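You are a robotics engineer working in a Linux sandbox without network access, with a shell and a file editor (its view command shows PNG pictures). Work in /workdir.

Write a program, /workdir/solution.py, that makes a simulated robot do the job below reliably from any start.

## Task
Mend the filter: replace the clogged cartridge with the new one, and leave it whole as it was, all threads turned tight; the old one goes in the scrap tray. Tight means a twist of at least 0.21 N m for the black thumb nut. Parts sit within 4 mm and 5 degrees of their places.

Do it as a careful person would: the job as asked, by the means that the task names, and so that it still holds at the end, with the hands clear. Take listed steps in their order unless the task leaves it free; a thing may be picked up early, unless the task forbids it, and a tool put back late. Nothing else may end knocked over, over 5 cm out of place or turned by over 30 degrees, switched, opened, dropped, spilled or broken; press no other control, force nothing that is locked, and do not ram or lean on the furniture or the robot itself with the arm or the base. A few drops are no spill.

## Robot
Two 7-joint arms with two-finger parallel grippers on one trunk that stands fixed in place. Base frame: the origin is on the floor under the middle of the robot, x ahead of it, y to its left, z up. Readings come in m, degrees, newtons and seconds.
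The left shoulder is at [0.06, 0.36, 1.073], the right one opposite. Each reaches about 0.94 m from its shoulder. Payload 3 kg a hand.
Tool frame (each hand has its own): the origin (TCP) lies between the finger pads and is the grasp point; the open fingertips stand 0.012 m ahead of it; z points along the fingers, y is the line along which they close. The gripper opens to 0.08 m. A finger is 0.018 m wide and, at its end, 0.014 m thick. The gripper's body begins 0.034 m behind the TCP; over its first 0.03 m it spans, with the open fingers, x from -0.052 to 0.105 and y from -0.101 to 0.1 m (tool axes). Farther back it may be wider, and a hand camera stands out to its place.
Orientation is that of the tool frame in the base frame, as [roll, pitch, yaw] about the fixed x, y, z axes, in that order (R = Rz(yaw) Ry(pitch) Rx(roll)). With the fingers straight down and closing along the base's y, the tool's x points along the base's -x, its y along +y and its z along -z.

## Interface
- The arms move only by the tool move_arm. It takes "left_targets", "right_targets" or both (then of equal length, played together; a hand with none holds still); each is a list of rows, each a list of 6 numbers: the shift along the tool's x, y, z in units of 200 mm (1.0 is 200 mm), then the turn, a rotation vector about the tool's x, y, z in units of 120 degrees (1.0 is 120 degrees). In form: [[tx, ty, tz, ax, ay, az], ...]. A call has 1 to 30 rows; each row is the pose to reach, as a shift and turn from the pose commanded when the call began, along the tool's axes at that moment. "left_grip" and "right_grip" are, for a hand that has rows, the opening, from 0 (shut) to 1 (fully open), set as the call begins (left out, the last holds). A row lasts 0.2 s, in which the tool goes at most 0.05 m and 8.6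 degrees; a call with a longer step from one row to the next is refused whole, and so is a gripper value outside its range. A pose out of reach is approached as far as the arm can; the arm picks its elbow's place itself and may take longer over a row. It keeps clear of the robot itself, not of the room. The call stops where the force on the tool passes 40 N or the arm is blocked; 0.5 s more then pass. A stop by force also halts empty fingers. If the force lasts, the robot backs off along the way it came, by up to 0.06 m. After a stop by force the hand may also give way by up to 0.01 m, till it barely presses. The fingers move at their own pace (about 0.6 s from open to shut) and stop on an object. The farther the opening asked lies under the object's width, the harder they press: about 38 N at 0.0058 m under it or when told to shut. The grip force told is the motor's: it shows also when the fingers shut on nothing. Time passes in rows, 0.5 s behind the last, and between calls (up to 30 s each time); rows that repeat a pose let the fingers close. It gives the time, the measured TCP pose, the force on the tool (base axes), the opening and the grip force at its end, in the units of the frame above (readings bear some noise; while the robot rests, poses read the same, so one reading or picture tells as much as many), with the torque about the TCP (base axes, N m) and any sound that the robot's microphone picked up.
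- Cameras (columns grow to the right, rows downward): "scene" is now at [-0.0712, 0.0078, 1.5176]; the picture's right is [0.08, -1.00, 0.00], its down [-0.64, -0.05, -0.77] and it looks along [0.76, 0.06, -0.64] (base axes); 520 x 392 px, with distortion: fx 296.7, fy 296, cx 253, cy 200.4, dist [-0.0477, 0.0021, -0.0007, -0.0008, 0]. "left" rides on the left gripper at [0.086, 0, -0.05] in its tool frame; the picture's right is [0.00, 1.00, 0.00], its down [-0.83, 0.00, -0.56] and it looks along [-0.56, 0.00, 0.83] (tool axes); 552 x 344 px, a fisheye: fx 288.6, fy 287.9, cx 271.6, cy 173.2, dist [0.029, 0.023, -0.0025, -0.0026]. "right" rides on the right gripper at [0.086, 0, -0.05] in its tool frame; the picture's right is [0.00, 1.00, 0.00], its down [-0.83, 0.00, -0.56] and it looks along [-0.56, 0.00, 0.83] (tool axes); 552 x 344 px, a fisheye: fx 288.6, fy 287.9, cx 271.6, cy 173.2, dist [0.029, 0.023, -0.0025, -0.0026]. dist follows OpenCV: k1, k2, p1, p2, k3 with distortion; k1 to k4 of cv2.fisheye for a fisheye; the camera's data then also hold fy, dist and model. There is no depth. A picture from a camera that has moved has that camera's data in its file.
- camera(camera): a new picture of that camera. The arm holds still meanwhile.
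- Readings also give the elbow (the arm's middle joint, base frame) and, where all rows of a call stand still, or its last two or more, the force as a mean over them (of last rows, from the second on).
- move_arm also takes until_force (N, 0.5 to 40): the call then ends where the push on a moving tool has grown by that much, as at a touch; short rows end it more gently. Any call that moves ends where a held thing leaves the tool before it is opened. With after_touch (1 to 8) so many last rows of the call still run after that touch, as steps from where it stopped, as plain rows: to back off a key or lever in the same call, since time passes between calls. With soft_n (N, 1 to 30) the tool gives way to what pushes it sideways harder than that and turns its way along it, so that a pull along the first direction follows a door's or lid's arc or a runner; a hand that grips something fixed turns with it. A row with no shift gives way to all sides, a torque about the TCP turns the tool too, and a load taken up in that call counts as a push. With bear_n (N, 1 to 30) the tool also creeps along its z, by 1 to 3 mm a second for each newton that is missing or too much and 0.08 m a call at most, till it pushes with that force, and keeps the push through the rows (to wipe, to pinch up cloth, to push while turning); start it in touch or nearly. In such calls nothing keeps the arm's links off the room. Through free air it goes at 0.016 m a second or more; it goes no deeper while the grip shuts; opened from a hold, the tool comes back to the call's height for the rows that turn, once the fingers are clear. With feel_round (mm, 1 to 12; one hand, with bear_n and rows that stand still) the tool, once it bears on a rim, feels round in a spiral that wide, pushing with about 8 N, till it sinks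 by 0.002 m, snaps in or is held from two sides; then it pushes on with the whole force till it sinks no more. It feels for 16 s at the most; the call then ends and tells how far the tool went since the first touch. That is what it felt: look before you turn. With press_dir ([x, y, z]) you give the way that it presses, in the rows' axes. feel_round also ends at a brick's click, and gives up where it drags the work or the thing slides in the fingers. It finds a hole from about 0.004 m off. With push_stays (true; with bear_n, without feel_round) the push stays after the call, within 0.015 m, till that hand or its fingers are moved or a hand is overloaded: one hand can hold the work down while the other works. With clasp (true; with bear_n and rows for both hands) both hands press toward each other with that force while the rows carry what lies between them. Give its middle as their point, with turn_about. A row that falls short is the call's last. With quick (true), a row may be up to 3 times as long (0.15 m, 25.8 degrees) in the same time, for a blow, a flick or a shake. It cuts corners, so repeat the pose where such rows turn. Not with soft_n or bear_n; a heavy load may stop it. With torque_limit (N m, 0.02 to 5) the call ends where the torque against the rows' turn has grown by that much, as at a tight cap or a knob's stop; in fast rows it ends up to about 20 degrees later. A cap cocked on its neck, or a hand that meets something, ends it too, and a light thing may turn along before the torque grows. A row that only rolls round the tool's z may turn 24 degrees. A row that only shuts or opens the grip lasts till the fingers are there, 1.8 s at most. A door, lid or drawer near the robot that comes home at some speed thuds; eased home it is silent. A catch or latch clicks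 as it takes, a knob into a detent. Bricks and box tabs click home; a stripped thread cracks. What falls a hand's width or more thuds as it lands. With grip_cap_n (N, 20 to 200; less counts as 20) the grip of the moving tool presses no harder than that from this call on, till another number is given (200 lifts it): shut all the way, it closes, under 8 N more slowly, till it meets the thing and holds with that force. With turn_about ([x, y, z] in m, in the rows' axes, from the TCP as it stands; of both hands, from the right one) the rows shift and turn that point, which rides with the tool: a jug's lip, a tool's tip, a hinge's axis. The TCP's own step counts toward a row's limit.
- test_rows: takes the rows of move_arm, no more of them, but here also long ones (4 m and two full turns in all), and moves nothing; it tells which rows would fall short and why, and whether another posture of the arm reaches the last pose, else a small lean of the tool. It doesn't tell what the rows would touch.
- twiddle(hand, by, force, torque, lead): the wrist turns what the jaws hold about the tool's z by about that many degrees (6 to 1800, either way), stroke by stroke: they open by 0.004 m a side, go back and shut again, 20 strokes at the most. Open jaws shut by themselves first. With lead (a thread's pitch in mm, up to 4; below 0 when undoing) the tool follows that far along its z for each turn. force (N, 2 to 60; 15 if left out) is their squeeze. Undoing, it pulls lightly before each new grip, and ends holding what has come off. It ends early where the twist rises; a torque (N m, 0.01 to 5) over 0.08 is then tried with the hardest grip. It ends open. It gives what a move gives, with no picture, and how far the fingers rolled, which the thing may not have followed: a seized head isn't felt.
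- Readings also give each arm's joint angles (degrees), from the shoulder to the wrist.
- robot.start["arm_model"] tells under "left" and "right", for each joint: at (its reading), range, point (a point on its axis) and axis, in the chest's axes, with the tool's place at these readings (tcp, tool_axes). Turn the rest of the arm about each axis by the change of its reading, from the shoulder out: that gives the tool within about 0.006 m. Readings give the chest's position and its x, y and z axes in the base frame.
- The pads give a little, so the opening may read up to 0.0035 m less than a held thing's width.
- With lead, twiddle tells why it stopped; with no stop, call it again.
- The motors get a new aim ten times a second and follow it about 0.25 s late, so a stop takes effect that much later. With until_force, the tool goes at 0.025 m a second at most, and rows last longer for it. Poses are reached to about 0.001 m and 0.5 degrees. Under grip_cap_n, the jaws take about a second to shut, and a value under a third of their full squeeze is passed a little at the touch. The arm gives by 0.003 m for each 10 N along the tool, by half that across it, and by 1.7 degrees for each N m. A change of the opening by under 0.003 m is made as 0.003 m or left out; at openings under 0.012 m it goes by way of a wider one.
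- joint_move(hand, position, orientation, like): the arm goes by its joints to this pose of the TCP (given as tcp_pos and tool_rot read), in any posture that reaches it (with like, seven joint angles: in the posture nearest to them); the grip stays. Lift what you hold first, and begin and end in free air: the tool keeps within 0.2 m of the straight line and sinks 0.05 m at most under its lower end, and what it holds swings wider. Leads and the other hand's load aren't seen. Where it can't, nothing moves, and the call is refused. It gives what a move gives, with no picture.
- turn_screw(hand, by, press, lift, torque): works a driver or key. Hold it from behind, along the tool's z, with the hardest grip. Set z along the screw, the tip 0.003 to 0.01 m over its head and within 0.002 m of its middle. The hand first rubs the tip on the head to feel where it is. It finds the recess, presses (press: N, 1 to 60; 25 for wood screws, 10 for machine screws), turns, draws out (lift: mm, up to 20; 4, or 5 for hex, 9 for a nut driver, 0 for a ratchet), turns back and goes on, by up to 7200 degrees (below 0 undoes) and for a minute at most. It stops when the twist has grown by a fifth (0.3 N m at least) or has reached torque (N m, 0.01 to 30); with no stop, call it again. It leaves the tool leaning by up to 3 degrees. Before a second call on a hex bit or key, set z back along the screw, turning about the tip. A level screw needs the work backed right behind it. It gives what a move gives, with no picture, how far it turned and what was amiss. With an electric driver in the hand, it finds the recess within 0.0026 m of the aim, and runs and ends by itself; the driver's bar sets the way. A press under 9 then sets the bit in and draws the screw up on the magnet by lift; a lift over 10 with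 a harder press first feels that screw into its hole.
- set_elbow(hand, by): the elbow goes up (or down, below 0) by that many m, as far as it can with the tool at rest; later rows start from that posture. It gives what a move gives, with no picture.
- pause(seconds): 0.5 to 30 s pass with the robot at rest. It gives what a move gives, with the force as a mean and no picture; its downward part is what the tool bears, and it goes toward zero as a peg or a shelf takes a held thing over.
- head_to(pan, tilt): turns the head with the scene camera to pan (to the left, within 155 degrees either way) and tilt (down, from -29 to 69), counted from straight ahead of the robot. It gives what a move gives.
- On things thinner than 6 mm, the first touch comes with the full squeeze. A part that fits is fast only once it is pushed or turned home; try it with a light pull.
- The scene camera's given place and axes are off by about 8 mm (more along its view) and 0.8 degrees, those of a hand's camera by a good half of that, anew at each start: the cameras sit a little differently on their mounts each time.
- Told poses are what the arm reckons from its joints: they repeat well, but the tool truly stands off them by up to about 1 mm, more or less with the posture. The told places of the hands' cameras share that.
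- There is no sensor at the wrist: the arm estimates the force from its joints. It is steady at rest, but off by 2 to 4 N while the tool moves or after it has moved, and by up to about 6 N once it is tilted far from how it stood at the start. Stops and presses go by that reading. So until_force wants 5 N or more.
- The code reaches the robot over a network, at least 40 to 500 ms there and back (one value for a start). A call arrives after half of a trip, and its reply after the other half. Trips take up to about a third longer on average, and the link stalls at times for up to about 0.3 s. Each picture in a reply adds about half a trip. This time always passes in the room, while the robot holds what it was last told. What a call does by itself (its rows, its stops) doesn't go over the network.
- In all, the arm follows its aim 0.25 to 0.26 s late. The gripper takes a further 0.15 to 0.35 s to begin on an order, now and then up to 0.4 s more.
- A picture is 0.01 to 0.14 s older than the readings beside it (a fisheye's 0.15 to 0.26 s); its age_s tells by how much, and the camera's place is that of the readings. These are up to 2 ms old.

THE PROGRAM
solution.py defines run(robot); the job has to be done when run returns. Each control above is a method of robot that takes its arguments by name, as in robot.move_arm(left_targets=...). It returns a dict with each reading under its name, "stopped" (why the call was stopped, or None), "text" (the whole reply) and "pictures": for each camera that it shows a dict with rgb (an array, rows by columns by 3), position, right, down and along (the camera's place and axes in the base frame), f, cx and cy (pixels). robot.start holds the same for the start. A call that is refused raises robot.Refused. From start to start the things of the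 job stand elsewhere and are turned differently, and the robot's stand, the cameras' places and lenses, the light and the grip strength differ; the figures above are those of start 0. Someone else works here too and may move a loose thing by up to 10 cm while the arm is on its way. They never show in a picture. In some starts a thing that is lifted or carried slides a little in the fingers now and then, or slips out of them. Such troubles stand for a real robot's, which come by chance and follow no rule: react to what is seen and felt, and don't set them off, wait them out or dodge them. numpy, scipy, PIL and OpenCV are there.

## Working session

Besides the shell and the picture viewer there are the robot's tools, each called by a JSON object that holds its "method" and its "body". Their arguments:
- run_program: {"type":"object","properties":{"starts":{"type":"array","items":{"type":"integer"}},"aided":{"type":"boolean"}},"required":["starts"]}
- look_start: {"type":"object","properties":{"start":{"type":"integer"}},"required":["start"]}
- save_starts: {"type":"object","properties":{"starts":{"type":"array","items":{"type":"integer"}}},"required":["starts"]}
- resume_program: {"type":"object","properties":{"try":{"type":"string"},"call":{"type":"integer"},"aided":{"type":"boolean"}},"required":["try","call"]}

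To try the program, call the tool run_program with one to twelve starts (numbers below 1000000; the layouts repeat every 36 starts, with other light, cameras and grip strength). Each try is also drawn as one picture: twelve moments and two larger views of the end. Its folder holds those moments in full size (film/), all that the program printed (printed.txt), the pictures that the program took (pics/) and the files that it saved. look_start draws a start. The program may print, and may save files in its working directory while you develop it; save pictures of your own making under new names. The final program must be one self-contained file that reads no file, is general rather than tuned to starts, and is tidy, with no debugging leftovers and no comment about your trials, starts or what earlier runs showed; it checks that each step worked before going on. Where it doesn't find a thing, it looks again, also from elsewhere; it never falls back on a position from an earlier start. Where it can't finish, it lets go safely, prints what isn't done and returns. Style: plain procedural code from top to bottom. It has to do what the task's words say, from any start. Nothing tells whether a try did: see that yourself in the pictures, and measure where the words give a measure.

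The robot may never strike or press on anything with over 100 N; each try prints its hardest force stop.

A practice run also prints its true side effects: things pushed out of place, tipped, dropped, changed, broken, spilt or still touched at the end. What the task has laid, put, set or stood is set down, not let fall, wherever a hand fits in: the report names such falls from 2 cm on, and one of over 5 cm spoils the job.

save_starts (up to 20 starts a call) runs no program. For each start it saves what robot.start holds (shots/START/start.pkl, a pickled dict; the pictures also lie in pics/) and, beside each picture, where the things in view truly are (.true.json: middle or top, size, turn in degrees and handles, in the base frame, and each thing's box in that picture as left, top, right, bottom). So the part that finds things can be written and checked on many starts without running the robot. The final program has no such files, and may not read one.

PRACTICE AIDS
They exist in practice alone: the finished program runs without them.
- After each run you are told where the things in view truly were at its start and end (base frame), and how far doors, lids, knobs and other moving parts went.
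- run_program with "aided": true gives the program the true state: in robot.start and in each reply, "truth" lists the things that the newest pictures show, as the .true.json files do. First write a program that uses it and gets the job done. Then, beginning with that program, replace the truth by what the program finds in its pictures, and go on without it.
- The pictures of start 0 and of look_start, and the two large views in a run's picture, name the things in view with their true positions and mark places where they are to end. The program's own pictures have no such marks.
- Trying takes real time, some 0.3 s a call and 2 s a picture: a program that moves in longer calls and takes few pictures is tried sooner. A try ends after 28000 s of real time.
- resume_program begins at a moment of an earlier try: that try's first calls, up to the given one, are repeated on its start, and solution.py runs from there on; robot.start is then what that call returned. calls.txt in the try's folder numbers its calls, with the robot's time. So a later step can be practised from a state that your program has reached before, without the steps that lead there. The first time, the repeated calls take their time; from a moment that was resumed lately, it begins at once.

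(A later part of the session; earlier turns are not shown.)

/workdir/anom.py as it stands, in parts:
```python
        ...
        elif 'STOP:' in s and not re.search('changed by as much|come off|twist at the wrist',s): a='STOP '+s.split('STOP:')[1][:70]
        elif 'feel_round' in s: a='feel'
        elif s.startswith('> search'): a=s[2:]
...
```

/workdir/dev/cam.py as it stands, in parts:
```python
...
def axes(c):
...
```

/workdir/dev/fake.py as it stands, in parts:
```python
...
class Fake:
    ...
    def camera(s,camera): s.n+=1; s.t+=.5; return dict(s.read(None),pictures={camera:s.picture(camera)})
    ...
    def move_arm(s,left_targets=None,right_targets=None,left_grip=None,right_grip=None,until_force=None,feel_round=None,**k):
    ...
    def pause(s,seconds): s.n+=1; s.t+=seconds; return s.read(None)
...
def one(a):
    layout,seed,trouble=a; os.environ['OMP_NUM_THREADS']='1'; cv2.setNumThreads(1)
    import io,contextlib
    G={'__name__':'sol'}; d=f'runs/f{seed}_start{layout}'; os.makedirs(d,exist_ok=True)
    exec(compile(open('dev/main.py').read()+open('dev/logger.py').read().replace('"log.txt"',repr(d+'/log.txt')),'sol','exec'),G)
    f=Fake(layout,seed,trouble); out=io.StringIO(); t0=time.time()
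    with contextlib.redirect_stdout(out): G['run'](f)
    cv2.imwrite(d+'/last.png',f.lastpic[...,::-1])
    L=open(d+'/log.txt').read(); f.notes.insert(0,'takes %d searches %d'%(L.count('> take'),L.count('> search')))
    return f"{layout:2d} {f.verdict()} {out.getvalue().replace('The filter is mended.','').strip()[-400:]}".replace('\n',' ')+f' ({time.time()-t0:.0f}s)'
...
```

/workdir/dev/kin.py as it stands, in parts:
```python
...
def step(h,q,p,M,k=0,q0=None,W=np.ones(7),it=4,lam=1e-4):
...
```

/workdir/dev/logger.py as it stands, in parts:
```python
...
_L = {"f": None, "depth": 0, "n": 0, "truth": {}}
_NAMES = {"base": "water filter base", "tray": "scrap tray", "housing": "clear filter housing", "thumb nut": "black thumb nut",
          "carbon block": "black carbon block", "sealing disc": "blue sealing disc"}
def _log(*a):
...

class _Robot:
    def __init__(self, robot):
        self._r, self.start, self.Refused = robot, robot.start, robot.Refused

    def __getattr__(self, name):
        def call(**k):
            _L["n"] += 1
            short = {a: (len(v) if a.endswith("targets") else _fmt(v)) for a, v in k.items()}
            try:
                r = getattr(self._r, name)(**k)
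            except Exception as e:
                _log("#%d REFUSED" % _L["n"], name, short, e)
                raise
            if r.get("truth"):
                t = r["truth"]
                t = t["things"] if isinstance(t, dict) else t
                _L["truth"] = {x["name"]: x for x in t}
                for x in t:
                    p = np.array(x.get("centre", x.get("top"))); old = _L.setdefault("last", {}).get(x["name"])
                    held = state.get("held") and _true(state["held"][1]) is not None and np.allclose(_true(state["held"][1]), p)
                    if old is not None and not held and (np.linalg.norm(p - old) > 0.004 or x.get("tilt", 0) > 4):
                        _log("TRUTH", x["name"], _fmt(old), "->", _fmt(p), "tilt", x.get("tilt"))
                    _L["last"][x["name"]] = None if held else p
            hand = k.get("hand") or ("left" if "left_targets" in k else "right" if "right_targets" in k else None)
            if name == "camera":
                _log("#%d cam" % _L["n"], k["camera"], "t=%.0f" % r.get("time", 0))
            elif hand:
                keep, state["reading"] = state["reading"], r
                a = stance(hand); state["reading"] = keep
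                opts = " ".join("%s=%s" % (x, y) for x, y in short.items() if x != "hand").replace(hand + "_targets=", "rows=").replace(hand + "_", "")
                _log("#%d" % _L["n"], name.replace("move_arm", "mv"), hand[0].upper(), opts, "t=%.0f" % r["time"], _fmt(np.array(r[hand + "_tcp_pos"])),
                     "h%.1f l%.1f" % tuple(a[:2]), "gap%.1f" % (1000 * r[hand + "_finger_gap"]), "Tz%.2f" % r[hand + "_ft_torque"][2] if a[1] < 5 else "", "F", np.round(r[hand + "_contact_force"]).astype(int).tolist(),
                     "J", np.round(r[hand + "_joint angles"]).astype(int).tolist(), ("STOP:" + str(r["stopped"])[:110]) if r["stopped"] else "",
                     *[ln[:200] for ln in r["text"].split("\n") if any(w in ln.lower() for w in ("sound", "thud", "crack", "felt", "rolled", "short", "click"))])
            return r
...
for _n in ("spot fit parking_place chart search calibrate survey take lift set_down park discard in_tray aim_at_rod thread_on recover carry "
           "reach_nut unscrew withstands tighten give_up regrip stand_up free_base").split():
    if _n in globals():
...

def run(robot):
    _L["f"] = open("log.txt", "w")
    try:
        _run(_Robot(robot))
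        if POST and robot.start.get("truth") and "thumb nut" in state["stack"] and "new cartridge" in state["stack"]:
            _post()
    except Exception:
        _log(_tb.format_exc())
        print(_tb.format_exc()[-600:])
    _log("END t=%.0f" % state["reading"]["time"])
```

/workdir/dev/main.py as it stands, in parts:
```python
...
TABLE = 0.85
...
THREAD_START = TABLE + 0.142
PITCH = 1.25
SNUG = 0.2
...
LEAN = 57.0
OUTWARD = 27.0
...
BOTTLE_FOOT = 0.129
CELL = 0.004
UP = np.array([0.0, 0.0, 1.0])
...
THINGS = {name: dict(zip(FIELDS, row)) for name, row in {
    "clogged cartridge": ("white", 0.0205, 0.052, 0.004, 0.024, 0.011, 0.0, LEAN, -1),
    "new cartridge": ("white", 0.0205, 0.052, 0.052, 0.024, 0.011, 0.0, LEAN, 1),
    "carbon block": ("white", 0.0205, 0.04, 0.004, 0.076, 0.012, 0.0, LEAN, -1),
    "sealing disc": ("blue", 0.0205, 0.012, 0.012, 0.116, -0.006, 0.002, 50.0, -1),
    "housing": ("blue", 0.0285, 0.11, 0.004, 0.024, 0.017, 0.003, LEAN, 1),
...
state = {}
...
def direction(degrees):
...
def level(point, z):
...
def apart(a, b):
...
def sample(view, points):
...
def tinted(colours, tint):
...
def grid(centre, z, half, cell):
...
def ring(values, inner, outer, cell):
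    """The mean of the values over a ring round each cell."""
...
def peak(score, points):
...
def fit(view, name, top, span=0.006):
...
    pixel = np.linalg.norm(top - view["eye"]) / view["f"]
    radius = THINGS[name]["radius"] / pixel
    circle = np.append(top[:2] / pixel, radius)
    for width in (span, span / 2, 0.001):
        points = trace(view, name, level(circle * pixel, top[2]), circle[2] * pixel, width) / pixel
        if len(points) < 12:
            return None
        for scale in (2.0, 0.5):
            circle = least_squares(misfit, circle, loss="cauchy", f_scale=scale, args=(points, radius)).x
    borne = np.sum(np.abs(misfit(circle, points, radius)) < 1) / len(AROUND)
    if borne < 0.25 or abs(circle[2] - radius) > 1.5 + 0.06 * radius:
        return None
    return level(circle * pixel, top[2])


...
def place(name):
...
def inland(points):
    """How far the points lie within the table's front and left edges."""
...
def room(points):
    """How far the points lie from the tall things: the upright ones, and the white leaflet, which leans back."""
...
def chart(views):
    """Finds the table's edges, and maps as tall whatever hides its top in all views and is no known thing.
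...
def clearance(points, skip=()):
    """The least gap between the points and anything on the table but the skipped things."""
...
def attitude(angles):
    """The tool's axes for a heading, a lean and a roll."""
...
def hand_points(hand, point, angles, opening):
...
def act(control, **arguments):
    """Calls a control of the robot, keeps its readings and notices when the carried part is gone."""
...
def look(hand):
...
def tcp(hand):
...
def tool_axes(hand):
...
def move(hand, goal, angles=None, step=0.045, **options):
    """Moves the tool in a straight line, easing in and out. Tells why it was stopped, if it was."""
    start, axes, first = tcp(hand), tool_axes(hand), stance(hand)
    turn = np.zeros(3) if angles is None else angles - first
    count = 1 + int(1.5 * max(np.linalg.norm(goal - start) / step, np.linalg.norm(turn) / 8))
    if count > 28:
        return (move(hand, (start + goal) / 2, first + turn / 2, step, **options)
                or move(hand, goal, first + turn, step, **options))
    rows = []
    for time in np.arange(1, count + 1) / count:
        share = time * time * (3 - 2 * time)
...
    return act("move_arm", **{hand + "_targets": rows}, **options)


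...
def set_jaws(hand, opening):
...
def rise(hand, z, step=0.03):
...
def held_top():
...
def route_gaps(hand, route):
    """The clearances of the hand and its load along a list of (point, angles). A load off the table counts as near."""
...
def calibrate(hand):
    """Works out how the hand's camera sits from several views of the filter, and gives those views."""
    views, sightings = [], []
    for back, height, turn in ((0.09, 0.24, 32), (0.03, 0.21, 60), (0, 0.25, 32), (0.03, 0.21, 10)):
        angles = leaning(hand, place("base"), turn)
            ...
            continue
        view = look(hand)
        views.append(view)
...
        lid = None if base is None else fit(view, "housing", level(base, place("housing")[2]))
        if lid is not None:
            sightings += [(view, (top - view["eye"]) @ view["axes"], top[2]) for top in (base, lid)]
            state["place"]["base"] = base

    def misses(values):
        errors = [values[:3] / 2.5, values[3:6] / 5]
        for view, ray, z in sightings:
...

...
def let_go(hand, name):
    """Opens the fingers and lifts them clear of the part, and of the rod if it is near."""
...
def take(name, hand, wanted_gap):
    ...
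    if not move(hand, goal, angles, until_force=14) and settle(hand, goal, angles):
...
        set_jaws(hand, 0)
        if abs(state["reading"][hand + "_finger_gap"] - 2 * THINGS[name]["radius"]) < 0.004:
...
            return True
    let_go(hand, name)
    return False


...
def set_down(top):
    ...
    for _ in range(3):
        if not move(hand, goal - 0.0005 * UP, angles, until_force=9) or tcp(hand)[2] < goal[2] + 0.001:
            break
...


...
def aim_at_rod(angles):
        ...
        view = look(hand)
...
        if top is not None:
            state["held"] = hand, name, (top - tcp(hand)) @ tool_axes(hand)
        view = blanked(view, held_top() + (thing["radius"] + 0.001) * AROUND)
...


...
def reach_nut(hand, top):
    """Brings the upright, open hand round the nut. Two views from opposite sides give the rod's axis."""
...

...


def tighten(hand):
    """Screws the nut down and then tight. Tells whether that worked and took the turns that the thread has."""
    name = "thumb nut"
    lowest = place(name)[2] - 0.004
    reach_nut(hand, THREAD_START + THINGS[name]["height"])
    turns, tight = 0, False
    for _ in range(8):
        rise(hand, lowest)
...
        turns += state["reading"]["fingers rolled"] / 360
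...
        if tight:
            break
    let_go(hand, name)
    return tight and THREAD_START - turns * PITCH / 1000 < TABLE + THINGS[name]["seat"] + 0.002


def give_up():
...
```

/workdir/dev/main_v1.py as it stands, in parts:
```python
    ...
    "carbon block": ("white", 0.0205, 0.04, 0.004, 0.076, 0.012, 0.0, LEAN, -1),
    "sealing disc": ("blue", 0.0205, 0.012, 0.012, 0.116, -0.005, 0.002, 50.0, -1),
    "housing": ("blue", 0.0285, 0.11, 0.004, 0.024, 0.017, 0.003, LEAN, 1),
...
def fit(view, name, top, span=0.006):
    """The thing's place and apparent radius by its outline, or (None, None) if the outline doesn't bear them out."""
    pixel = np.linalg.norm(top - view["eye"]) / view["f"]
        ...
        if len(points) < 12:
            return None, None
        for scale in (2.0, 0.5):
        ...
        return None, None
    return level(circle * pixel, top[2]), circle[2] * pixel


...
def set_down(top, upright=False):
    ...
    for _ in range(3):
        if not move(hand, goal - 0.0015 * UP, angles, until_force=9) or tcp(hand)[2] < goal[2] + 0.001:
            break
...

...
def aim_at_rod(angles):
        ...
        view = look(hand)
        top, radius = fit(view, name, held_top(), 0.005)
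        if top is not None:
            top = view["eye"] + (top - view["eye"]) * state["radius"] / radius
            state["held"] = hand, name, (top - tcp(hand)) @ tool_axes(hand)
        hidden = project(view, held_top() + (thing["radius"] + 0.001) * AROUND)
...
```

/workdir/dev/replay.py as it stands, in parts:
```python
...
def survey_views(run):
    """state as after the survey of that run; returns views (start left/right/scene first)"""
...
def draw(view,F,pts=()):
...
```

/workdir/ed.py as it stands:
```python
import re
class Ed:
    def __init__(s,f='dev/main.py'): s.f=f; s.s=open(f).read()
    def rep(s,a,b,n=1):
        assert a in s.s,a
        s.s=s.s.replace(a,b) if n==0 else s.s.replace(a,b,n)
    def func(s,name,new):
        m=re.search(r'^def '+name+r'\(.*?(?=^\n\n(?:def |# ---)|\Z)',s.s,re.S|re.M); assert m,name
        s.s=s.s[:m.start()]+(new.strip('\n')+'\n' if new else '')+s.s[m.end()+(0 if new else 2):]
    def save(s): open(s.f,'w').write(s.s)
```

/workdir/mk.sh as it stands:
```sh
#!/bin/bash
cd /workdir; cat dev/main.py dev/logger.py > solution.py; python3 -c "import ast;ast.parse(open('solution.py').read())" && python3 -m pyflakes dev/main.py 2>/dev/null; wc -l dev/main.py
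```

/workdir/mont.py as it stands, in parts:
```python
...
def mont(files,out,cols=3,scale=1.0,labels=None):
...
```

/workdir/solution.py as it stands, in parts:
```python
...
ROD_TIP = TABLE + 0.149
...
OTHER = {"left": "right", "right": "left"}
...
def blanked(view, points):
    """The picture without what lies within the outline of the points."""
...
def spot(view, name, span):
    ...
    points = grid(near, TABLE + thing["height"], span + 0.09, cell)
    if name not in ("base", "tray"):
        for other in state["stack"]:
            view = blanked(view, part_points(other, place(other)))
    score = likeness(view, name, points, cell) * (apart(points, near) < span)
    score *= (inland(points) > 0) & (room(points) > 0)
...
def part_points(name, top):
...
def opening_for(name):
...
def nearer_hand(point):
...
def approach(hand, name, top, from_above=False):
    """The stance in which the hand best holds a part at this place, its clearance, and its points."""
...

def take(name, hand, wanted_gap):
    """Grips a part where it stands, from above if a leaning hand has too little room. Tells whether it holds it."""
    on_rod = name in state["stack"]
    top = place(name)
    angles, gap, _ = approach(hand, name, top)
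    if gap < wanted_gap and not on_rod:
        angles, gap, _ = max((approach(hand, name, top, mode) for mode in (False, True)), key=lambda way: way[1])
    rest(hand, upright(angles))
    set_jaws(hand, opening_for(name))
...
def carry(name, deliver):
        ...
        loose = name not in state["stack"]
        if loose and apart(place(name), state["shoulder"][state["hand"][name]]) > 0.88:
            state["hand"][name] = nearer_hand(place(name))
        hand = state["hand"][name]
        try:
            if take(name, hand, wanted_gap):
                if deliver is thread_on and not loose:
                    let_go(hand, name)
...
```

```bash
cd /workdir && (cat dev/main.py; echo 'VARIANT="first"'; cat dev/exp_tight.py) > solution.py
```

```text
(no output)
```

{"method": "resume_program", "body": {"try": "012_start62", "call": 282, "aided": true}}

```text
start 62: the program ran to its end; ended at 972 s after 16 calls; force stops 0; side effects: none; picture: runs/017_start62/film.png
truly, at the start (base frame, m): new cartridge middle [0.753, -0.19, 0.876], turned 119.0 degrees; black carbon block middle [0.716, -0.05, 0.946], turned -90.0 degrees; blue sealing disc middle [0.716, -0.05, 0.972], turned -90.0 degrees; clear filter housing middle [0.716, -0.05, 0.929], turned -90.0 degrees; black thumb nut middle [0.716, -0.05, 0.993], turned -90.0 degrees; clogged cartridge middle [0.716, -0.05, 0.9], turned -90.0 degrees; filter scrap top [0.751, 0.165, 0.854], turned -90.0 degrees; scrap tray middle [0.751, 0.165, 0.863], turned -90.0 degrees; water bottle with pump middle [0.798, -0.52, 1.09], turned -90.0 degrees
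truly, at the end (base frame, m): new cartridge middle [0.716, -0.05, 0.9], turned 124.0 degrees; black carbon block middle [0.716, -0.051, 0.946], turned -89.0 degrees; blue sealing disc middle [0.716, -0.05, 0.972], turned -89.0 degrees; clear filter housing middle [0.716, -0.05, 0.929], turned -92.0 degrees; black thumb nut middle [0.716, -0.05, 0.993], turned 155.0 degrees; clogged cartridge middle [0.749, 0.165, 0.88], turned -68.0 degrees; filter scrap top [0.751, 0.165, 0.854], turned -90.0 degrees; water filter base middle [0.716, -0.05, 0.925], turned -90.0 degrees; water filter leaflet middle [0.924, -0.051, 0.983], turned -91.0 degrees; scrap tray middle [0.751, 0.165, 0.863], turned -90.0 degrees; top beach drawer middle [0.729, 0.0, 0.704], slid to 0.0 (shut 0.0, open 0.29)
truly, parts that move: top beach drawer slides from 0 (shut) to 290 (open) mm: 0 at the start, 0 to 0 on the way, 0 at the end
start (714.9 -49.6) h-90 g54.2 0.0 [0 0]  nut -165.0 (716 -50) base -90.0 (716 -50)  
first (715.6 -48.6) h-104 g47.7 0.02 [0 0]  nut 180.0 (716 -50) base -90.0 (716 -50) the twist at 11.0
tw0.33 t855 (715.7 -48.6) h-112 g47.4 -0.12 [1 1]  nut 171.0 (716 -50) base -90.0 (716 -50) the twist at 2.0
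tw0.26 t868 (715.7 -48.4) h-114 g47.4 0.0 [0 0]  nut 170.0 (716 -50) base -90.0 (716 -50) the twist at 0.0
tw0.26 t881 (715.8 -48.3) h-116 g47.4 0.01 [0 0]  nut 167.0 (716 -50) base -90.0 (716 -50) the twist at 1.0
tw0.33 t894 (715.7 -48.2) h-117 g47.4 -0.06 [0 2]  nut 167.0 (716 -50) base -90.0 (716 -50) the twist at 0.0
tw0.33 t907 (715.9 -48.5) h-124 g47.4 -0.02 [1 0]  nut 161.0 (716 -50) base -90.0 (716 -50) the twist at 1.0
tw0.26 t920 (715.9 -48.5) h-124 g47.4 0.0 [0 1]  nut 161.0 (716 -50) base -90.0 (716 -50) the twist at 0.0
tw0.26 t933 (716.1 -48.4) h-125 g47.4 0.1 [-1  1]  nut 159.0 (716 -50) base -90.0 (716 -50) the twist at 0.0
tw0.26 t946 (716.1 -48.3) h-127 g47.4 0.03 [0 0]  nut 157.0 (716 -50) base -90.0 (716 -50) the twist at 1.0
tw0.26 t959 (716.1 -48.2) h-128 g47.4 0.13 [1 0]  nut 157.0 (716 -50) base -90.0 (716 -50) the twist at 0.0
tw0.33 t972 (716.3 -48.1) h-130 g47.4 0.1 [0 1]  nut 155.0 (716 -50) base -90.0 (716 -50) the twist at 1.0
```

```bash
cd /workdir && python3 - <<'EOF'
from ed import Ed
e=Ed()
e.rep('SNUG = 0.2\nTIGHT = 0.6\n','SNUG = 0.2\nTIGHT = (0.33, 0.33, 0.28)\n')
e.func('withstands','')
e.func('tighten','''
def twist(hand, degrees, squeeze, torque):
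    """Turns the nut down. Tells whether it was the torque that ended the turn."""
    return "torque" in str(act("twiddle", hand=hand, by=degrees, force=squeeze, torque=torque, lead=PITCH))


def tighten(hand):
    """Screws the nut down and then tight. Tells whether that worked and took the turns that the thread has."""
    name = "thumb nut"
    lowest = place(name)[2] - 0.004
    reach_nut(hand, THREAD_START + THINGS[name]["height"])
    turns, tight = 0, False
    for _ in range(8):
        rise(hand, lowest)
        snug = twist(hand, 720, 20, SNUG)
        turns += state["reading"]["fingers rolled"] / 360
        tight = snug and sum(twist(hand, 40, 60, torque) for torque in TIGHT) > 0
        if tight:
            break
    let_go(hand, name)
    return tight and THREAD_START - turns * PITCH / 1000 < TABLE + THINGS[name]["seat"] + 0.002
''')
e.rep('''        view = look(hand)
        seen, state["radius"] = fit(view, name, top, 0.003)
        if on_rod and name != "housing":
            seen = fit(view, "base", place("base"), 0.003)[0]
        if seen is not None and apart(seen, top) < 0.003:
            set_jaws(hand, 0)
            if abs(state["reading"][hand + "_finger_gap"] - 2 * THINGS[name]["radius"]) < 0.004:
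                state["held"] = hand, name, (top - tcp(hand)) @ tool_axes(hand)
                return True
''','''        offset = (top - tcp(hand)) @ tool_axes(hand)
        set_jaws(hand, 0)
        if abs(state["reading"][hand + "_finger_gap"] - 2 * THINGS[name]["radius"]) < 0.004:
            state["held"] = hand, name, offset
            return True
''')
e.rep('''        top, radius = fit(view, name, held_top(), 0.005)
        if top is not None:
            top = view["eye"] + (top - view["eye"]) * state["radius"] / radius
''','''        top = fit(view, name, held_top(), 0.005)
        if top is not None:
''')
e.rep('''"""The thing's place and apparent radius by its outline, or (None, None) if the outline doesn't bear them out."""''','''"""The thing's place by its outline, or None if the outline doesn't bear it out."""''')
e.rep('return None, None','return None',0)
e.rep('return level(circle * pixel, top[2]), circle[2] * pixel','return level(circle * pixel, top[2])')
import re
e.s=re.sub(r'(fit\((?:[^()]|\((?:[^()]|\([^()]*\))*\))*\))\[0\]',r'\1',e.s)
e.rep('0.116, -0.005, 0.002','0.116, -0.006, 0.002')
e.rep('goal - 0.0015 * UP, angles, until_force=9','goal - 0.0005 * UP, angles, until_force=9')
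e.rep('''        twist = Rotation.from_matrix(axes.T @ attitude(first + share * turn)).as_rotvec(degrees=True)
        rows.append([*((goal - start) @ axes * share / 0.2).tolist(), *(twist / 120).tolist()])''','''        spin = Rotation.from_matrix(axes.T @ attitude(first + share * turn)).as_rotvec(degrees=True)
        rows.append([*((goal - start) @ axes * share / 0.2).tolist(), *(spin / 120).tolist()])''')
e.save()
l=Ed('dev/logger.py')
l.rep('top = r[0] if name == "fit" else r','top = r')
l.rep('"r%.2f" % (1000 * r[1]) if name == "fit" and top is not None else "", ','')
l.save()
f=Ed('dev/fake.py')
f.rep("""        if len(rows)==4 and not rows[:,:5].any() and rows[0,5]>0 and s.tight: s.gap[h]+=.0002
""","")
f.save()
EOF
grep -n "fit(" dev/main.py; ./mk.sh; cat dev/replay.py
```

```text
175:def misfit(circle, points, radius):
179:def fit(view, name, top, span=0.006):
190:    borne = np.sum(np.abs(misfit(circle, points, radius)) < 1) / len(AROUND)
234:        seen = fit(view, name, top, 0.008) if value > 0.3 else None
597:        base = fit(view, "base", place("base"), 0.008) if sightings else spot(view, "base", 0.15)
598:        lid = None if base is None else fit(view, "housing", level(base, place("housing")[2]))
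780:        top = fit(view, name, held_top(), 0.005)
784:        base = fit(view, "base", place("base"))
886:                base = fit(look(hand), "base", place("base"), 0.004)
983 dev/main.py
import sys; sys.path.insert(0,'dev'); sys.path.insert(0,'.')
from main import *
from pic import *
from summ import truth
import pickle
np.set_printoptions(precision=3,suppress=True,linewidth=200)
def survey_views(run):
    """state as after the survey of that run; returns views (start left/right/scene first)"""
    s=int(run.split('start')[1]); T=truth(s%36); T.setdefault('scrap tray',{'centre':T['filter scrap']['top']}); F=np.array(T['clear filter housing']['centre'])
    st=pickle.load(open(f'shots/{s%36}/start.pkl','rb'))
    state.clear(); state.update(reading=st,held=None,away=None,mount={c:np.zeros(6) for c in ('left','right','scene')},shoulder={h:np.array(st['arm_model'][h]['point'][0])+st['chest position'] for h in SIDE},stack=["clogged cartridge", "carbon block", "sealing disc", "housing", "thumb nut"])
    P=pics(run); cams=[]
    for l in open(f'runs/{run}/log.txt'):
        if m:=re.match(r" *< calibrate (\{.*\})",l): state['mount'].update({k:np.array(v)/1000 for k,v in eval(m[1]).items()})
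        if m:=re.match(r' *#(\d+) cam (\w+)',l): cams.append((int(m[1]),m[2]))
        if l.startswith('> unscrew'): break
    V=[developed(load(f'runs/{run}/pics/000_{c}.png'),c) for c in ('scene','left','right')]+[developed(load(P[c]),h) for c,h in cams]
    state['place']=dict.fromkeys(['base',*state['stack']],level(F,.8675))
    for n,tn in (('tray','scrap tray'),('new cartridge','new cartridge')): state['place'][n]=level(T[tn]['centre'],TABLE+THINGS[n]['height'])
    return V,F,T
def draw(view,F,pts=()):
    G=grid(F,.85,.6,.003); i=np.nan_to_num(sample(view,G)).clip(0,255).astype(np.uint8)[...,::-1].copy(); i[room(G)<=0]//=3; i[room(G+[0,0,.1])<=0,1]=0; i[abs(inland(G))<.0015]=(0,255,0)
    px=lambda p:(int((p[1]-G[0,0,1])/.003),int((p[0]-G[0,0,0])/.003))
    for n in state['place']: cv2.circle(i,px(place(n)),int(THINGS[n]['radius']/.003),(255,255,0),1)
    a=44 if abs(state['facing'])>20 else 0
    cv2.circle(i,px(F+.12*direction(a)-.47*direction(a+90)),45,(0,255,255),1)
    for p in pts: cv2.circle(i,px(p),0,(255,0,255),1)
    return i[::-1,::-1][70:290,70:].copy()
if __name__=='__main__':
    ims=[]
    for run in sys.argv[1:]:
        V,F,T=survey_views(run); chart(V[1:]); ims.append(draw(V[4],F))
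    mont(ims,'m1.png',4,labels=sys.argv[1:])
```

```bash
cd /workdir && cat > t.py <<'EOF'
import sys; sys.path.insert(0,'dev')
from replay import *
import glob
for run in sorted(r[5:] for r in glob.glob('runs/014*')):
    V,F,T=survey_views(run); chart(V[1:])
    a=T['filter scrap']['yaw']+90; B=F+.12*direction(a)-.47*direction(a+90)
    # mapped room at the true bottle outline (r=.135), on the side that faces filter / front
    P=np.array([level(B,.9)+.135*direction(a+d) for d in (100,120,140,160,180)])
    print(run,np.round(1000*room(P)).astype(int))
V,F,T=survey_views('014_start74'); chart(V[1:])
pts=hand_points('right',np.array([.7958,-.319,.9089]),np.array([-113.1,0,0]),.054)
print(clearance(pts,{'thumb nut'}), (apart(pts,np.array([.886,-.52,0]))-.135).min())
state['reading']={'right_finger_gap':.054}
g=route_gaps('right',[(np.array([.7958,-.319,.9089]),np.array([-113.1,0,0])),(np.array([.48,-.44,1.11]),np.array([-180.,0,0]))]); print(np.round(1000*g))
EOF
python3 t.py
```

```text
014_start101 [8 9 8 8 8]
014_start103 [4 6 6 6 8]
014_start106 [8 8 4 4 4]
014_start72 [56 59 29 12  8]
014_start74 [42 47 46 45 36]
014_start79 [8 9 8 8 8]
014_start84 [8 9 8 8 8]
014_start85 [-8  6  6  6  8]
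014_start87 [8 9 8 8 8]
014_start90 [8 8 4 4 4]
014_start93 [4 4 4 4 4]
014_start95 [4 4 4 4 4]
0.03298484500494128 -0.003149715859039781
[ 33.  33.  30.  32.  30.  34.  37.  43.  47.  54.  57.  59.  62.  69.  74.  79.  88.  95. 102. 111. 119. 129. 138. 148. 158. 174. 185. 196. 208. 220. 234. 241. 250. 257.]
```

```bash
cd /workdir && cat > t.py <<'EOF'
import sys; sys.path.insert(0,'dev')
from replay import *
ims=[]
for run in ('014_start74','014_start72'):
    V,F,T=survey_views(run); chart(V[1:]); print(len(V))
    ims.append(cv2.resize(draw(V[4],F),None,fx=1.5,fy=1.5))
    G=grid(F,.85,.6,.003)
    cols=[sample(v,G) for v in V[1:]]
    votes=sum(ring(tinted(c,'wood')|tinted(c,'orange'),0,.006,.003)>.8 for c in cols); cnt=sum(np.isfinite(c[...,0]) for c in cols)
    im=np.stack([votes/np.maximum(cnt,1)*255]*2+[cnt*20.],-1).clip(0,255).astype(np.uint8)
    a=T['filter scrap']['yaw']+90; B=F+.12*direction(a)-.47*direction(a+90)
    cv2.circle(im,(int((B[1]-G[0,0,1])/.003),int((B[0]-G[0,0,0])/.003)),45,(0,255,255),1)
    ims.append(cv2.resize(im[::-1,::-1][70:290,70:].copy(),None,fx=1.5,fy=1.5))
mont(ims,'m1.png',2)
EOF
python3 t.py
```

```text
13
13
```

View /workdir/m1.png

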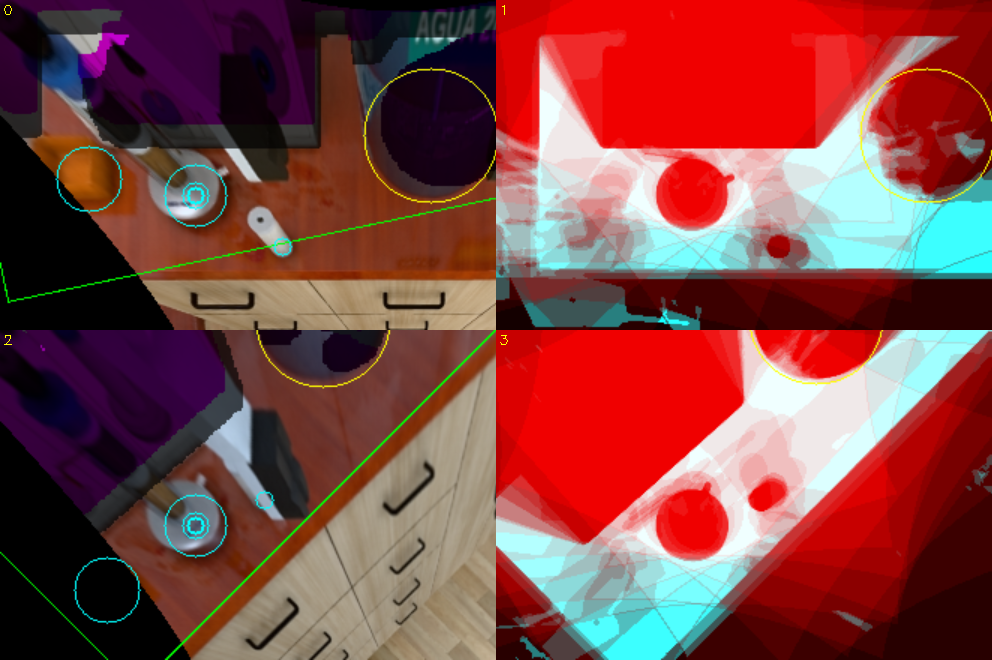

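```bash
cd /workdir && python3 - <<'EOF'
from ed import Ed
e=Ed()
e.func('edge','''
def edge(distances, bare):
    """How sharply the bare table ends at its sharpest step outward, and the distance of that step."""
    bins = (distances / CELL).astype(int)
    profile = np.bincount(bins, bare) / np.maximum(np.bincount(bins), 1)
    steps = np.convolve(profile, np.repeat([-1, 1], 4), "valid")[bins.min():]
    return steps.max(), CELL * (bins.min() + steps.argmax() + 4)
''')
e.rep('''        strip = (out > 0.08) & (out < 0.28) & (np.abs(side) < 0.22)
        distance, sharpness = edge(out[strip], share[strip])
        fronts.append((sharpness - distance, facing, base @ direction(facing) - distance))
    _, state["facing"], state["front"] = max(fronts)
    depth, side = points @ direction(state["facing"]) - state["front"], points @ direction(state["facing"] + 90)
    strip = (depth > 0.1) & (depth < 0.26) & ((points - base) @ direction(state["facing"] + 90) > 0.1)
    state["end"] = edge(side[strip], share[strip])[0]
''','''        strip = (out > 0.08) & (out < 0.3) & (np.abs(side) < 0.28)
        fronts.append((*edge(out[strip], share[strip] ** 2), facing))
    _, distance, state["facing"] = max(fronts)
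    ahead, along = direction(state["facing"]), direction(state["facing"] + 90)
    state["front"] = base @ ahead - distance
    depth, side = points @ ahead - state["front"], (points - base) @ along
    strip = (depth > 0.02) & (depth < 0.26) & (side > 0.1) & (side < 0.5)
    state["end"] = base @ along + edge(side[strip], share[strip] ** 2)[1]
''')
e.rep('''    bottle, contrast = peak((outside - inside) * (ring(tall & ~white, 0, BOTTLE_FOOT, CELL) > 0.4), points)
''','''    bottle, contrast = peak((outside - inside) * (inland(points) > BOTTLE_FOOT), points)
    state["dbg"] = bottle, contrast, (outside - inside) * (inland(points) > BOTTLE_FOOT), points
''')
e.save()
EOF
cat > t.py <<'EOF'
import sys; sys.path.insert(0,'dev')
from replay import *
import glob
for run in sorted(r[5:] for r in glob.glob('runs/01[024]_*')):
    V,F,T=survey_views(run); out=[]
    a=T['filter scrap']['yaw']+90; B=F+.12*direction(a)-.47*direction(a+90)
    for VV in (V[1:5],V[1:]):
        chart(VV); b,c,S,P=state['dbg']; f=state['facing']
        second=(S*(apart(P,b)>.05)).max()
        out.append('%3d %4d %4d b(%4d %4d) %.2f/%.2f'%(f-a,1000*(F@direction(f)-state['front']),1000*(state['end']-F@direction(f+90)),*(1000*(b-B)[:2]),c,second))
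    print('%-13s'%run,' | '.join(out))
EOF
python3 t.py
```

```text
010_start0     -1  152  312 b(  -1   -4) 0.24/0.15 |   0  148  312 b(   2   -4) 0.33/0.16
010_start13     0  152  308 b(  -4   -2) 0.35/0.13 |   0  148  308 b(   0   -2) 0.31/0.16
010_start19     0  152  308 b(   0    1) 0.37/0.13 |   0  148  308 b(   0   -6) 0.32/0.15
010_start21     0  152  307 b(   0   -2) 0.35/0.12 |   0  148  307 b(   0   -6) 0.35/0.15
010_start24     0  156  308 b(   4   -2) 0.38/0.12 |   0  148  308 b(   4   -6) 0.32/0.14
010_start26     0  152  307 b(   0   -2) 0.38/0.12 |   0  148  307 b(   0   -2) 0.34/0.15
010_start28     0  152  308 b(   0    1) 0.36/0.14 |   0  148  308 b(   0   -2) 0.33/0.15
010_start35     0  156  308 b(  -4   -2) 0.36/0.15 |   0  148  308 b(   0   -2) 0.35/0.15
012_start36     0  148  308 b(  -1    0) 0.22/0.16 |   0  148  308 b(   2    0) 0.27/0.15
012_start40     0  152  311 b(   0   -2) 0.39/0.12 |   0  152  311 b(   0   -2) 0.37/0.16
012_start49     0  160  312 b(   0    2) 0.37/0.13 |  -1  156  308 b(   0   -2) 0.33/0.16
012_start54     0  152  307 b(   0   -6) 0.33/0.12 |   0  148  307 b(   0   -6) 0.32/0.15
012_start55     0  156  312 b(   0    1) 0.35/0.13 |   0  148  308 b(   0   -2) 0.38/0.15
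012_start57     0  152  307 b(   0   -2) 0.38/0.12 |   0  148  311 b(   0   -2) 0.34/0.16
012_start62     0  152  311 b(   0   -6) 0.30/0.12 |   0  148  311 b(   4  -10) 0.28/0.16
012_start64     0  156  308 b(   0   -2) 0.37/0.13 |   0  148  308 b(   4   -6) 0.36/0.16
014_start101    0  160  308 b(   4    1) 0.32/0.13 |  -1  152  308 b(   4   -6) 0.25/0.13
014_start103    1  156  308 b(   4   -2) 0.35/0.11 |   0  148  308 b(   4   -2) 0.35/0.16
014_start106    0  156  307 b(   0   -6) 0.35/0.11 |   1  152  308 b(   0   -6) 0.33/0.16
014_start72     0  148  312 b(  -1   -4) 0.26/0.15 |   0  148  312 b(   2    0) 0.26/0.16
014_start74     0  156  312 b(   8   -6) 0.20/0.11 |   0  148  312 b(  20  -18) 0.21/0.15
014_start79     0  152  307 b(   4   -2) 0.32/0.12 |   0  148  307 b(   4   -6) 0.35/0.16
014_start84     0  152  307 b(   0   -2) 0.37/0.12 |   0  148  307 b(   4   -6) 0.36/0.16
014_start85     0  156  308 b(   0    2) 0.35/0.14 |   0  148  308 b(   4   -2) 0.30/0.16
014_start87     0  156  308 b(   0   -2) 0.34/0.12 |   0  148  308 b(   4   -6) 0.35/0.16
014_start90     0  160  307 b(   0    2) 0.37/0.13 |   0  160  307 b(   0   -6) 0.36/0.16
014_start93    -1  152  308 b(   0   -2) 0.40/0.12 |   0  148  311 b(   0   -2) 0.39/0.15
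014_start95     0  164  307 b(   0    2) 0.35/0.12 |   1  156  308 b(   0   -2) 0.36/0.17
```

```bash
cd /workdir && python3 - <<'EOF'
from ed import Ed
e=Ed()
e.rep('''    share = votes / np.maximum(counts, 1)
''','''    share = votes / np.maximum(counts, 1)
    bare = share**2
''')
e.rep('share[strip] ** 2','bare[strip]',0)
e.rep('(ring(share, low, low + 0.012, CELL)','(ring(bare, low, low + 0.012, CELL)')
e.save()
EOF
python3 t.py | cut -c1-13,27-52,66-
```

```text
010_start0   2 b(  -1   -4) 0.20/0.15 |2 b(  -1   -4) 0.28/0.15
010_start13  8 b(  -4   -2) 0.32/0.13 |8 b(  -4   -2) 0.25/0.15
010_start19  8 b(  -4   -2) 0.34/0.17 |8 b(   0   -2) 0.29/0.14
010_start21  7 b(   0    2) 0.33/0.13 |7 b(   0   -2) 0.30/0.14
010_start24  8 b(   4   -2) 0.33/0.15 |8 b(   0   -6) 0.28/0.13
010_start26  7 b(   0   -2) 0.35/0.15 |7 b(   0   -2) 0.31/0.15
010_start28  8 b(   0    5) 0.33/0.16 |8 b(   0   -2) 0.29/0.14
010_start35  8 b(  -4   -2) 0.32/0.13 |8 b(   0   -2) 0.29/0.15
012_start36  8 b(  -1    0) 0.20/0.15 |8 b(  -1   -4) 0.27/0.13
012_start40  1 b(   0   -2) 0.35/0.15 |1 b(   0   -2) 0.33/0.16
012_start49  2 b(   0    2) 0.31/0.17 |8 b(   0   -2) 0.27/0.16
012_start54  7 b(  -4   -2) 0.30/0.16 |7 b(  -4   -6) 0.28/0.15
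012_start55  2 b(   0    5) 0.31/0.16 |8 b(   0   -2) 0.32/0.14
012_start57  7 b(   0   -2) 0.33/0.16 |1 b(   0   -2) 0.31/0.16
012_start62  1 b(   0  -10) 0.30/0.14 |1 b(   0  -10) 0.26/0.15
012_start64  8 b(   0   -2) 0.32/0.17 |8 b(   0   -6) 0.32/0.15
014_start101 8 b(   0    1) 0.30/0.15 |8 b(   0   -6) 0.24/0.12
014_start103 8 b(   0    1) 0.31/0.16 |8 b(   0   -2) 0.30/0.15
014_start106 7 b(   0   -2) 0.33/0.15 |8 b(   0   -6) 0.32/0.17
014_start72  2 b(  -1   -4) 0.23/0.17 |2 b(  -1   -4) 0.24/0.15
014_start74  2 b(   8    2) 0.22/0.15 |2 b(  12  -14) 0.18/0.17
014_start79  7 b(   0   -6) 0.29/0.16 |7 b(   4   -6) 0.30/0.16
014_start84  7 b(   0   -2) 0.33/0.16 |7 b(   0   -6) 0.31/0.17
014_start85  8 b(   0    2) 0.30/0.16 |8 b(   0   -2) 0.25/0.16
014_start87  8 b(   0   -2) 0.33/0.15 |8 b(   0   -6) 0.31/0.15
014_start90  7 b(  -4    2) 0.34/0.15 |7 b(   0   -2) 0.30/0.15
014_start93  8 b(   0   -2) 0.35/0.14 |1 b(   0   -2) 0.34/0.16
014_start95  7 b(  -4    2) 0.32/0.13 |8 b(   0   -2) 0.31/0.18
```

```bash
cd /workdir && cat > t.py <<'EOF'
import sys; sys.path.insert(0,'dev')
from replay import *
import glob,warnings; warnings.simplefilter('ignore')
R={}
for run in sorted(r[5:] for r in glob.glob('runs/01[024]_*')):
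    V,F,T=survey_views(run); out=[]
    a=T['filter scrap']['yaw']+90; B=F+.12*direction(a)-.47*direction(a+90)
    for VV in (V[1:5],V[1:]):
        chart(VV); P=grid(F,.85,.6,CELL); cols=[sample(v,P) for v in VV]
        cnt=np.maximum(sum(np.isfinite(c[...,0]) for c in cols),1)
        W=[ring(tinted(c,'wood')|tinted(c,'orange'),0,.006,CELL)>.8 for c in cols]
        red=[np.nan_to_num((c[...,0]-c[...,2])/(c[...,0]+c[...,2]+10)).clip(0,1) for c in cols]
        maps={'share':sum(W)/cnt,'red':sum(red)/cnt,'redw':sum(r*w for r,w in zip(red,W))/cnt,'max':np.max([r*w for r,w in zip(red,W)],0),
              'strict':sum(ring(tinted(c,'wood')&(c[...,2]<.42*c[...,0]),0,.006,CELL)>.8 for c in cols)/cnt}
        for k,m in maps.items():
          for wd in (.012,.008):
            S=(ring(m,BOTTLE_FOOT,BOTTLE_FOOT+wd,CELL)-ring(m,BOTTLE_FOOT-wd,BOTTLE_FOOT,CELL))*(inland(P)>BOTTLE_FOOT)
            b,c=peak(S,P); R.setdefault((k,wd,len(VV)>4),[]).append((1000*apart(b,B),c/(S*(apart(P,b)>.05)).max(),c))
for k,v in R.items():
    v=np.array(v); print(k,'err max %.0f mean %.1f'%(v[:,0].max(),v[:,0].mean()),'ratio min %.2f mean %.2f'%(v[:,1].min(),v[:,1].mean()),'c min %.3f'%v[:,2].min())
EOF
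python3 t.py
```

```text
('share', 0.012, False) err max 10 mean 3.4 ratio min 1.42 mean 2.70 c min 0.204
('share', 0.008, False) err max 11 mean 3.4 ratio min 1.47 mean 2.84 c min 0.167
('red', 0.012, False) err max 546 mean 65.5 ratio min 1.09 mean 1.73 c min 0.082
('red', 0.008, False) err max 546 mean 66.8 ratio min 1.17 mean 1.78 c min 0.065
('redw', 0.012, False) err max 7 mean 3.0 ratio min 1.09 mean 2.45 c min 0.096
('redw', 0.008, False) err max 15 mean 3.4 ratio min 1.12 mean 2.56 c min 0.078
('max', 0.012, False) err max 11 mean 3.8 ratio min 1.18 mean 1.96 c min 0.146
('max', 0.008, False) err max 15 mean 3.9 ratio min 1.10 mean 2.09 c min 0.121
('strict', 0.012, False) err max 548 mean 23.5 ratio min 1.40 mean 2.34 c min 0.155
('strict', 0.008, False) err max 548 mean 23.8 ratio min 1.35 mean 2.39 c min 0.129
('share', 0.012, True) err max 27 mean 5.4 ratio min 1.36 mean 2.11 c min 0.209
('share', 0.008, True) err max 27 mean 5.6 ratio min 1.28 mean 2.25 c min 0.158
('red', 0.012, True) err max 18 mean 11.6 ratio min 1.01 mean 1.35 c min 0.090
('red', 0.008, True) err max 18 mean 11.9 ratio min 1.00 mean 1.33 c min 0.072
('redw', 0.012, True) err max 10 mean 4.9 ratio min 1.42 mean 2.23 c min 0.133
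('redw', 0.008, True) err max 10 mean 5.0 ratio min 1.37 mean 2.32 c min 0.106
('max', 0.012, True) err max 13 mean 7.9 ratio min 1.17 mean 2.07 c min 0.164
('max', 0.008, True) err max 14 mean 8.5 ratio min 1.11 mean 2.20 c min 0.127
('strict', 0.012, True) err max 11 mean 5.0 ratio min 1.18 mean 2.01 c min 0.178
('strict', 0.008, True) err max 17 mean 5.9 ratio min 1.20 mean 2.12 c min 0.144
```

```bash
cd /workdir && python3 - <<'EOF'
from ed import Ed
e=Ed()
e.func('chart','''
def find_edges(points, bare):
    """Finds the way that the table faces, its front edge and its left end."""
    base, fronts = place("base"), []
    for facing in range(-70, 71):
        out, side = (base - points) @ direction(facing), (points - base) @ direction(facing + 90)
        strip = (out > 0.08) & (out < 0.3) & (np.abs(side) < 0.28)
        fronts.append((*edge(out[strip], bare[strip]), facing))
    _, distance, state["facing"] = max(fronts)
    ahead, along = direction(state["facing"]), direction(state["facing"] + 90)
    state["front"] = base @ ahead - distance
    depth, side = points @ ahead - state["front"], (points - base) @ along
    strip = (depth > 0.02) & (depth < 0.26) & (side > 0.1) & (side < 0.5)
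    state["end"] = base @ along + edge(side[strip], bare[strip])[1]


def bottle_foot(points, colours, wooden):
    """The points under the water bottle. The table shows through it, but paler, in a round patch."""
    red, blue = colours[..., 0], colours[..., 2]
    redness = np.nansum(wooden * (red - blue) / (red + blue + 10), 0) / np.maximum(np.isfinite(red).sum(0), 1)
    outside, inside = (ring(redness, low, low + 0.012, CELL) for low in (BOTTLE_FOOT, BOTTLE_FOOT - 0.012))
    middle, contrast = peak((outside - inside) * (inland(points) > BOTTLE_FOOT), points)
    return (apart(points, middle) < BOTTLE_FOOT + 0.012) & (contrast > 0.08)


def chart(views):
    """Maps the table: whatever hides its top in all views and is no known thing counts as tall."""
    points = grid(place("base"), TABLE, 0.6, CELL)
    colours = np.array([sample(view, points) for view in views])
    counts = np.maximum(np.isfinite(colours[..., 0]).sum(0), 1)
    wooden = np.array([ring(tinted(seen, "wood") | tinted(seen, "orange"), 0, 0.006, CELL) > 0.8 for seen in colours])
    share = wooden.sum(0) / counts
    find_edges(points, share**2)
    tall = (share < 0.15) & (inland(points) > 0.025)
    for name in state["place"]:
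        tall &= apart(points, place(name)) > THINGS[name]["radius"] + 0.015
    bulk = binary_dilation(binary_opening(tall, np.ones((17, 17))), iterations=5)
    tall = bulk & binary_opening(tall, np.ones((9, 9)))
    white = ring(tall * tinted(colours, "white").sum(0) / counts, 0, 0.07, CELL) > 0.4 * ring(tall, 0, 0.07, CELL)
    bottle = bottle_foot(points, colours, wooden)
    state["corner"] = points[0, 0]
    state["room"] = [CELL * (distance_transform_edt(~kind) - distance_transform_edt(kind))
                     for kind in (tall & ~white | bottle, tall & white & ~bottle)]
''')
e.save()
EOF
cat > t.py <<'EOF'
import sys; sys.path.insert(0,'dev')
from replay import *
import glob
for run in sorted(r[5:] for r in glob.glob('runs/01[24]_*')):
    V,F,T=survey_views(run); chart(V[1:])
    a=T['filter scrap']['yaw']+90; B=F+.12*direction(a)-.47*direction(a+90)
    P=np.array([level(B,.9)+.145*direction(a+d) for d in (100,120,140,160,180)])
    print(run[4:],np.round(1000*room(P)-10).astype(int),end='; ')
EOF
python3 t.py; ./mk.sh
```

```text
start36 [-4 -1 -2 -1 -1]; start40 [-2 -2 -1 -4 -6]; start49 [-2 -2 -1 -4 -6]; start54 [ 1  1  1 -2 -6]; start55 [-2 -2 -1 -4 -6]; start57 [-2 -2 -1 -4 -6]; start62 [ 4  4  4 -1 -6]; start64 [ 1  1  1 -2 -6]; start101 [ 1  1  1 -2 -6]; start103 [-2 -1  1 -1 -2]; start106 [ 1  1  1 -2 -6]; start72 [-1  1 -2 -2 -4]; start74 [ 4  4  4 -1 -6]; start79 [ 2  3  4  1 -2]; start84 [ 1  1  1 -2 -6]; start85 [-6  3  4  1 -2]; start87 [ 1  1  1 -2 -6]; start90 [ 1  1  1 -2 -6]; start93 [-2 -2 -1 -4 -6]; start95 [-2 -2 -1 -4 -6]; 990 dev/main.py
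```

```bash
cd /workdir && python3 - <<'EOF'
from ed import Ed
e=Ed()
e.rep('''    if name not in ("base", "tray"):
        for other in state["stack"]:
            view = blanked(view, part_points(other, place(other)))
''','''    if name not in ("base", "tray"):
        view = blanked(view, part_points("housing", level(place("base"), ROD_TIP + 0.01)))
''')
e.rep('''def take(name, hand, wanted_gap):
    """Grips a part where it stands, from above if a leaning hand has too little room. Tells whether it holds it."""
    on_rod = name in state["stack"]
    top = place(name)
    angles, gap, _ = approach(hand, name, top)
    if gap < wanted_gap and not on_rod:
        angles, gap, _ = max((approach(hand, name, top, mode) for mode in (False, True)), key=lambda way: way[1])
''','''def way_to(name, wanted_gap):
    """The hand, stance and clearance to take a part with: its own hand, leaning, unless that has too little room."""
    top, own = place(name), state["hand"][name]
    if name in state["stack"]:
        return own, *approach(own, name, top)[:2]
    hands = [hand for hand in (own, OTHER[own]) if apart(top, state["shoulder"][hand]) < 0.84] or [nearer_hand(top)]
    ways = [(hand, *approach(hand, name, top, from_above)[:2]) for from_above in (False, True) for hand in hands]
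    return max(ways, key=lambda way: min(way[2], wanted_gap))


def take(name, wanted_gap):
    """Grips a part where it stands. Tells whether it holds it."""
    on_rod = name in state["stack"]
    top = place(name)
    hand, angles, gap = way_to(name, wanted_gap)
''')
e.rep('''        if loose and apart(place(name), state["shoulder"][state["hand"][name]]) > 0.88:
            state["hand"][name] = nearer_hand(place(name))
        hand = state["hand"][name]
        try:
            if take(name, hand, wanted_gap):
''','''        try:
            if take(name, wanted_gap):
                hand = state["held"][0]
''')
e.save()
l=Ed('dev/logger.py')
l.rep('''            try:
                r = getattr(self._r, name)(**k)
''','''            try:
                r = (SLIP_P and name == "move_arm" and _emulate(self._r, k)) or getattr(self._r, name)(**k)
''')
l.rep('''class _Robot:''','''SLIP_P = 0
_rng = np.random.default_rng()


def _emulate(robot, k):
    """Development only: lets go of the carried part in mid-move, to exercise the recovery."""
    if not state["held"]:
        _L["plan"] = None
        return None
    hand, name, _ = state["held"]
    if _L.get("plan") is None:
        _L["plan"] = _rng.uniform(0.025, 0.13) if _rng.random() < SLIP_P and _L.get("slips", 0) < 6 else 99
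    if hand + "_targets" not in k or len(k) > 1:
        return None
    rows = np.vstack([np.zeros(6), k[hand + "_targets"]])
    path = np.cumsum(0.2 * np.linalg.norm(np.diff(rows[:, :3], axis=0), axis=1))
    if path[-1] < _L["plan"]:
        _L["plan"] -= path[-1]
        return None
    i = max(0, int(np.argmax(path >= _L["plan"])) - 1)
    if i:
        robot.move_arm(**{hand + "_targets": rows[1:i + 1].tolist()})
    rest_rows = (rows[i + 1:i + 5] - rows[i]) * [1, 1, 1, 0, 0, 0]
    r = robot.move_arm(**{hand + "_targets": rest_rows.tolist(), hand + "_grip": opening_for(name) / 0.08})
    robot.pause(seconds=2)
    found = None
    for cam in ("scene", hand):
        t = robot.camera(camera=cam).get("truth") or []
        for x in t["things"] if isinstance(t, dict) else t:
            if x["name"] == _NAMES.get(name, name):
                found = x
    _L["slips"] = _L.get("slips", 0) + 1
    _log("#%d cam scene" % _L["n"]); _log("#%d cam %s" % (_L["n"] + 1000, hand))
    _log("EMU", name, "from", "rod" if name in state["stack"] or apart(tcp(hand), place("base")) < 0.02 else "table", "tcp", np.round(1000 * (np.array(r[hand + "_tcp_pos"]) - level(place("base"), TABLE))).astype(int).tolist(),
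         "->", found and (np.round(1000 * (np.array(found["centre"]) - level(place("base"), TABLE))).astype(int).tolist(), "tilt", found.get("tilt")))
    return dict(r, stopped="the held thing left the tool")


class _Robot:''')
l.rep('''def run(robot):
    _L["f"] = open("log.txt", "w")
''','''def run(robot):
    _L["f"] = open("log.txt", "w")
    if SLIP_P:
        globals()["tighten"] = lambda hand: True
''')
l.save()
a=Ed('anom.py')
a.rep("        elif 'feel_round' in s","        elif s.startswith('EMU'): a=s\n        elif 'feel_round' in s")
a.save()
EOF
./mk.sh; sed -i 's/^SLIP_P = 0$/SLIP_P = 0.4/' solution.py; grep -n "^SLIP_P" solution.py; OMP_NUM_THREADS=1 python3 dev/fake.py 1 2 8 23 7 1
```

```text
995 dev/main.py
1028:SLIP_P = 0.4
 8 ok  t=1005 n=323 rod=2#101 part=4#146 | takes 15 searches 4; moved thumb nut to [-0.121 -0.11 ] #76; moved housing to [ 0.062 -0.121] #84; slipped carbon block fell 16 #101; slip carbon block #101; slipped sealing disc fell 23 #187; slip sealing disc #187 The carbon block slipped out of the fingers. The sealing disc slipped out of the fingers. The housing slipped out of the fingers. (59s)
23 BAD t=508 n=157 part=5#73 | takes 12 searches 1; moved new cartridge to [ 0.02  -0.232] #40; moved thumb nut to [-0.085 -0.171] #62 The filter is not mended: the new cartridge could not be brought to its place. On the rod: nothing. (39s)
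 7 BAD t=512 n=151 part=7#62 | takes 5 searches 1; moved new cartridge to [-0.087 -0.067] #40; moved thumb nut to [-0.084 -0.155] #69 The filter is not mended: the new cartridge is not to be seen standing on the table. On the rod: nothing. (43s)
 1 ok  t=981 n=301 rod=-1#82 part=8#199 | takes 14 searches 2; slipped housing fell 36 #71; slip housing #71; moved thumb nut to [-0.109 -0.036] #80; slipped housing fell 18 #82; slip housing #82; moved new cartridge to [-0.007 -0.151] #85 The housing slipped out of the fingers. The housing slipped out of the fingers. (52s)
```

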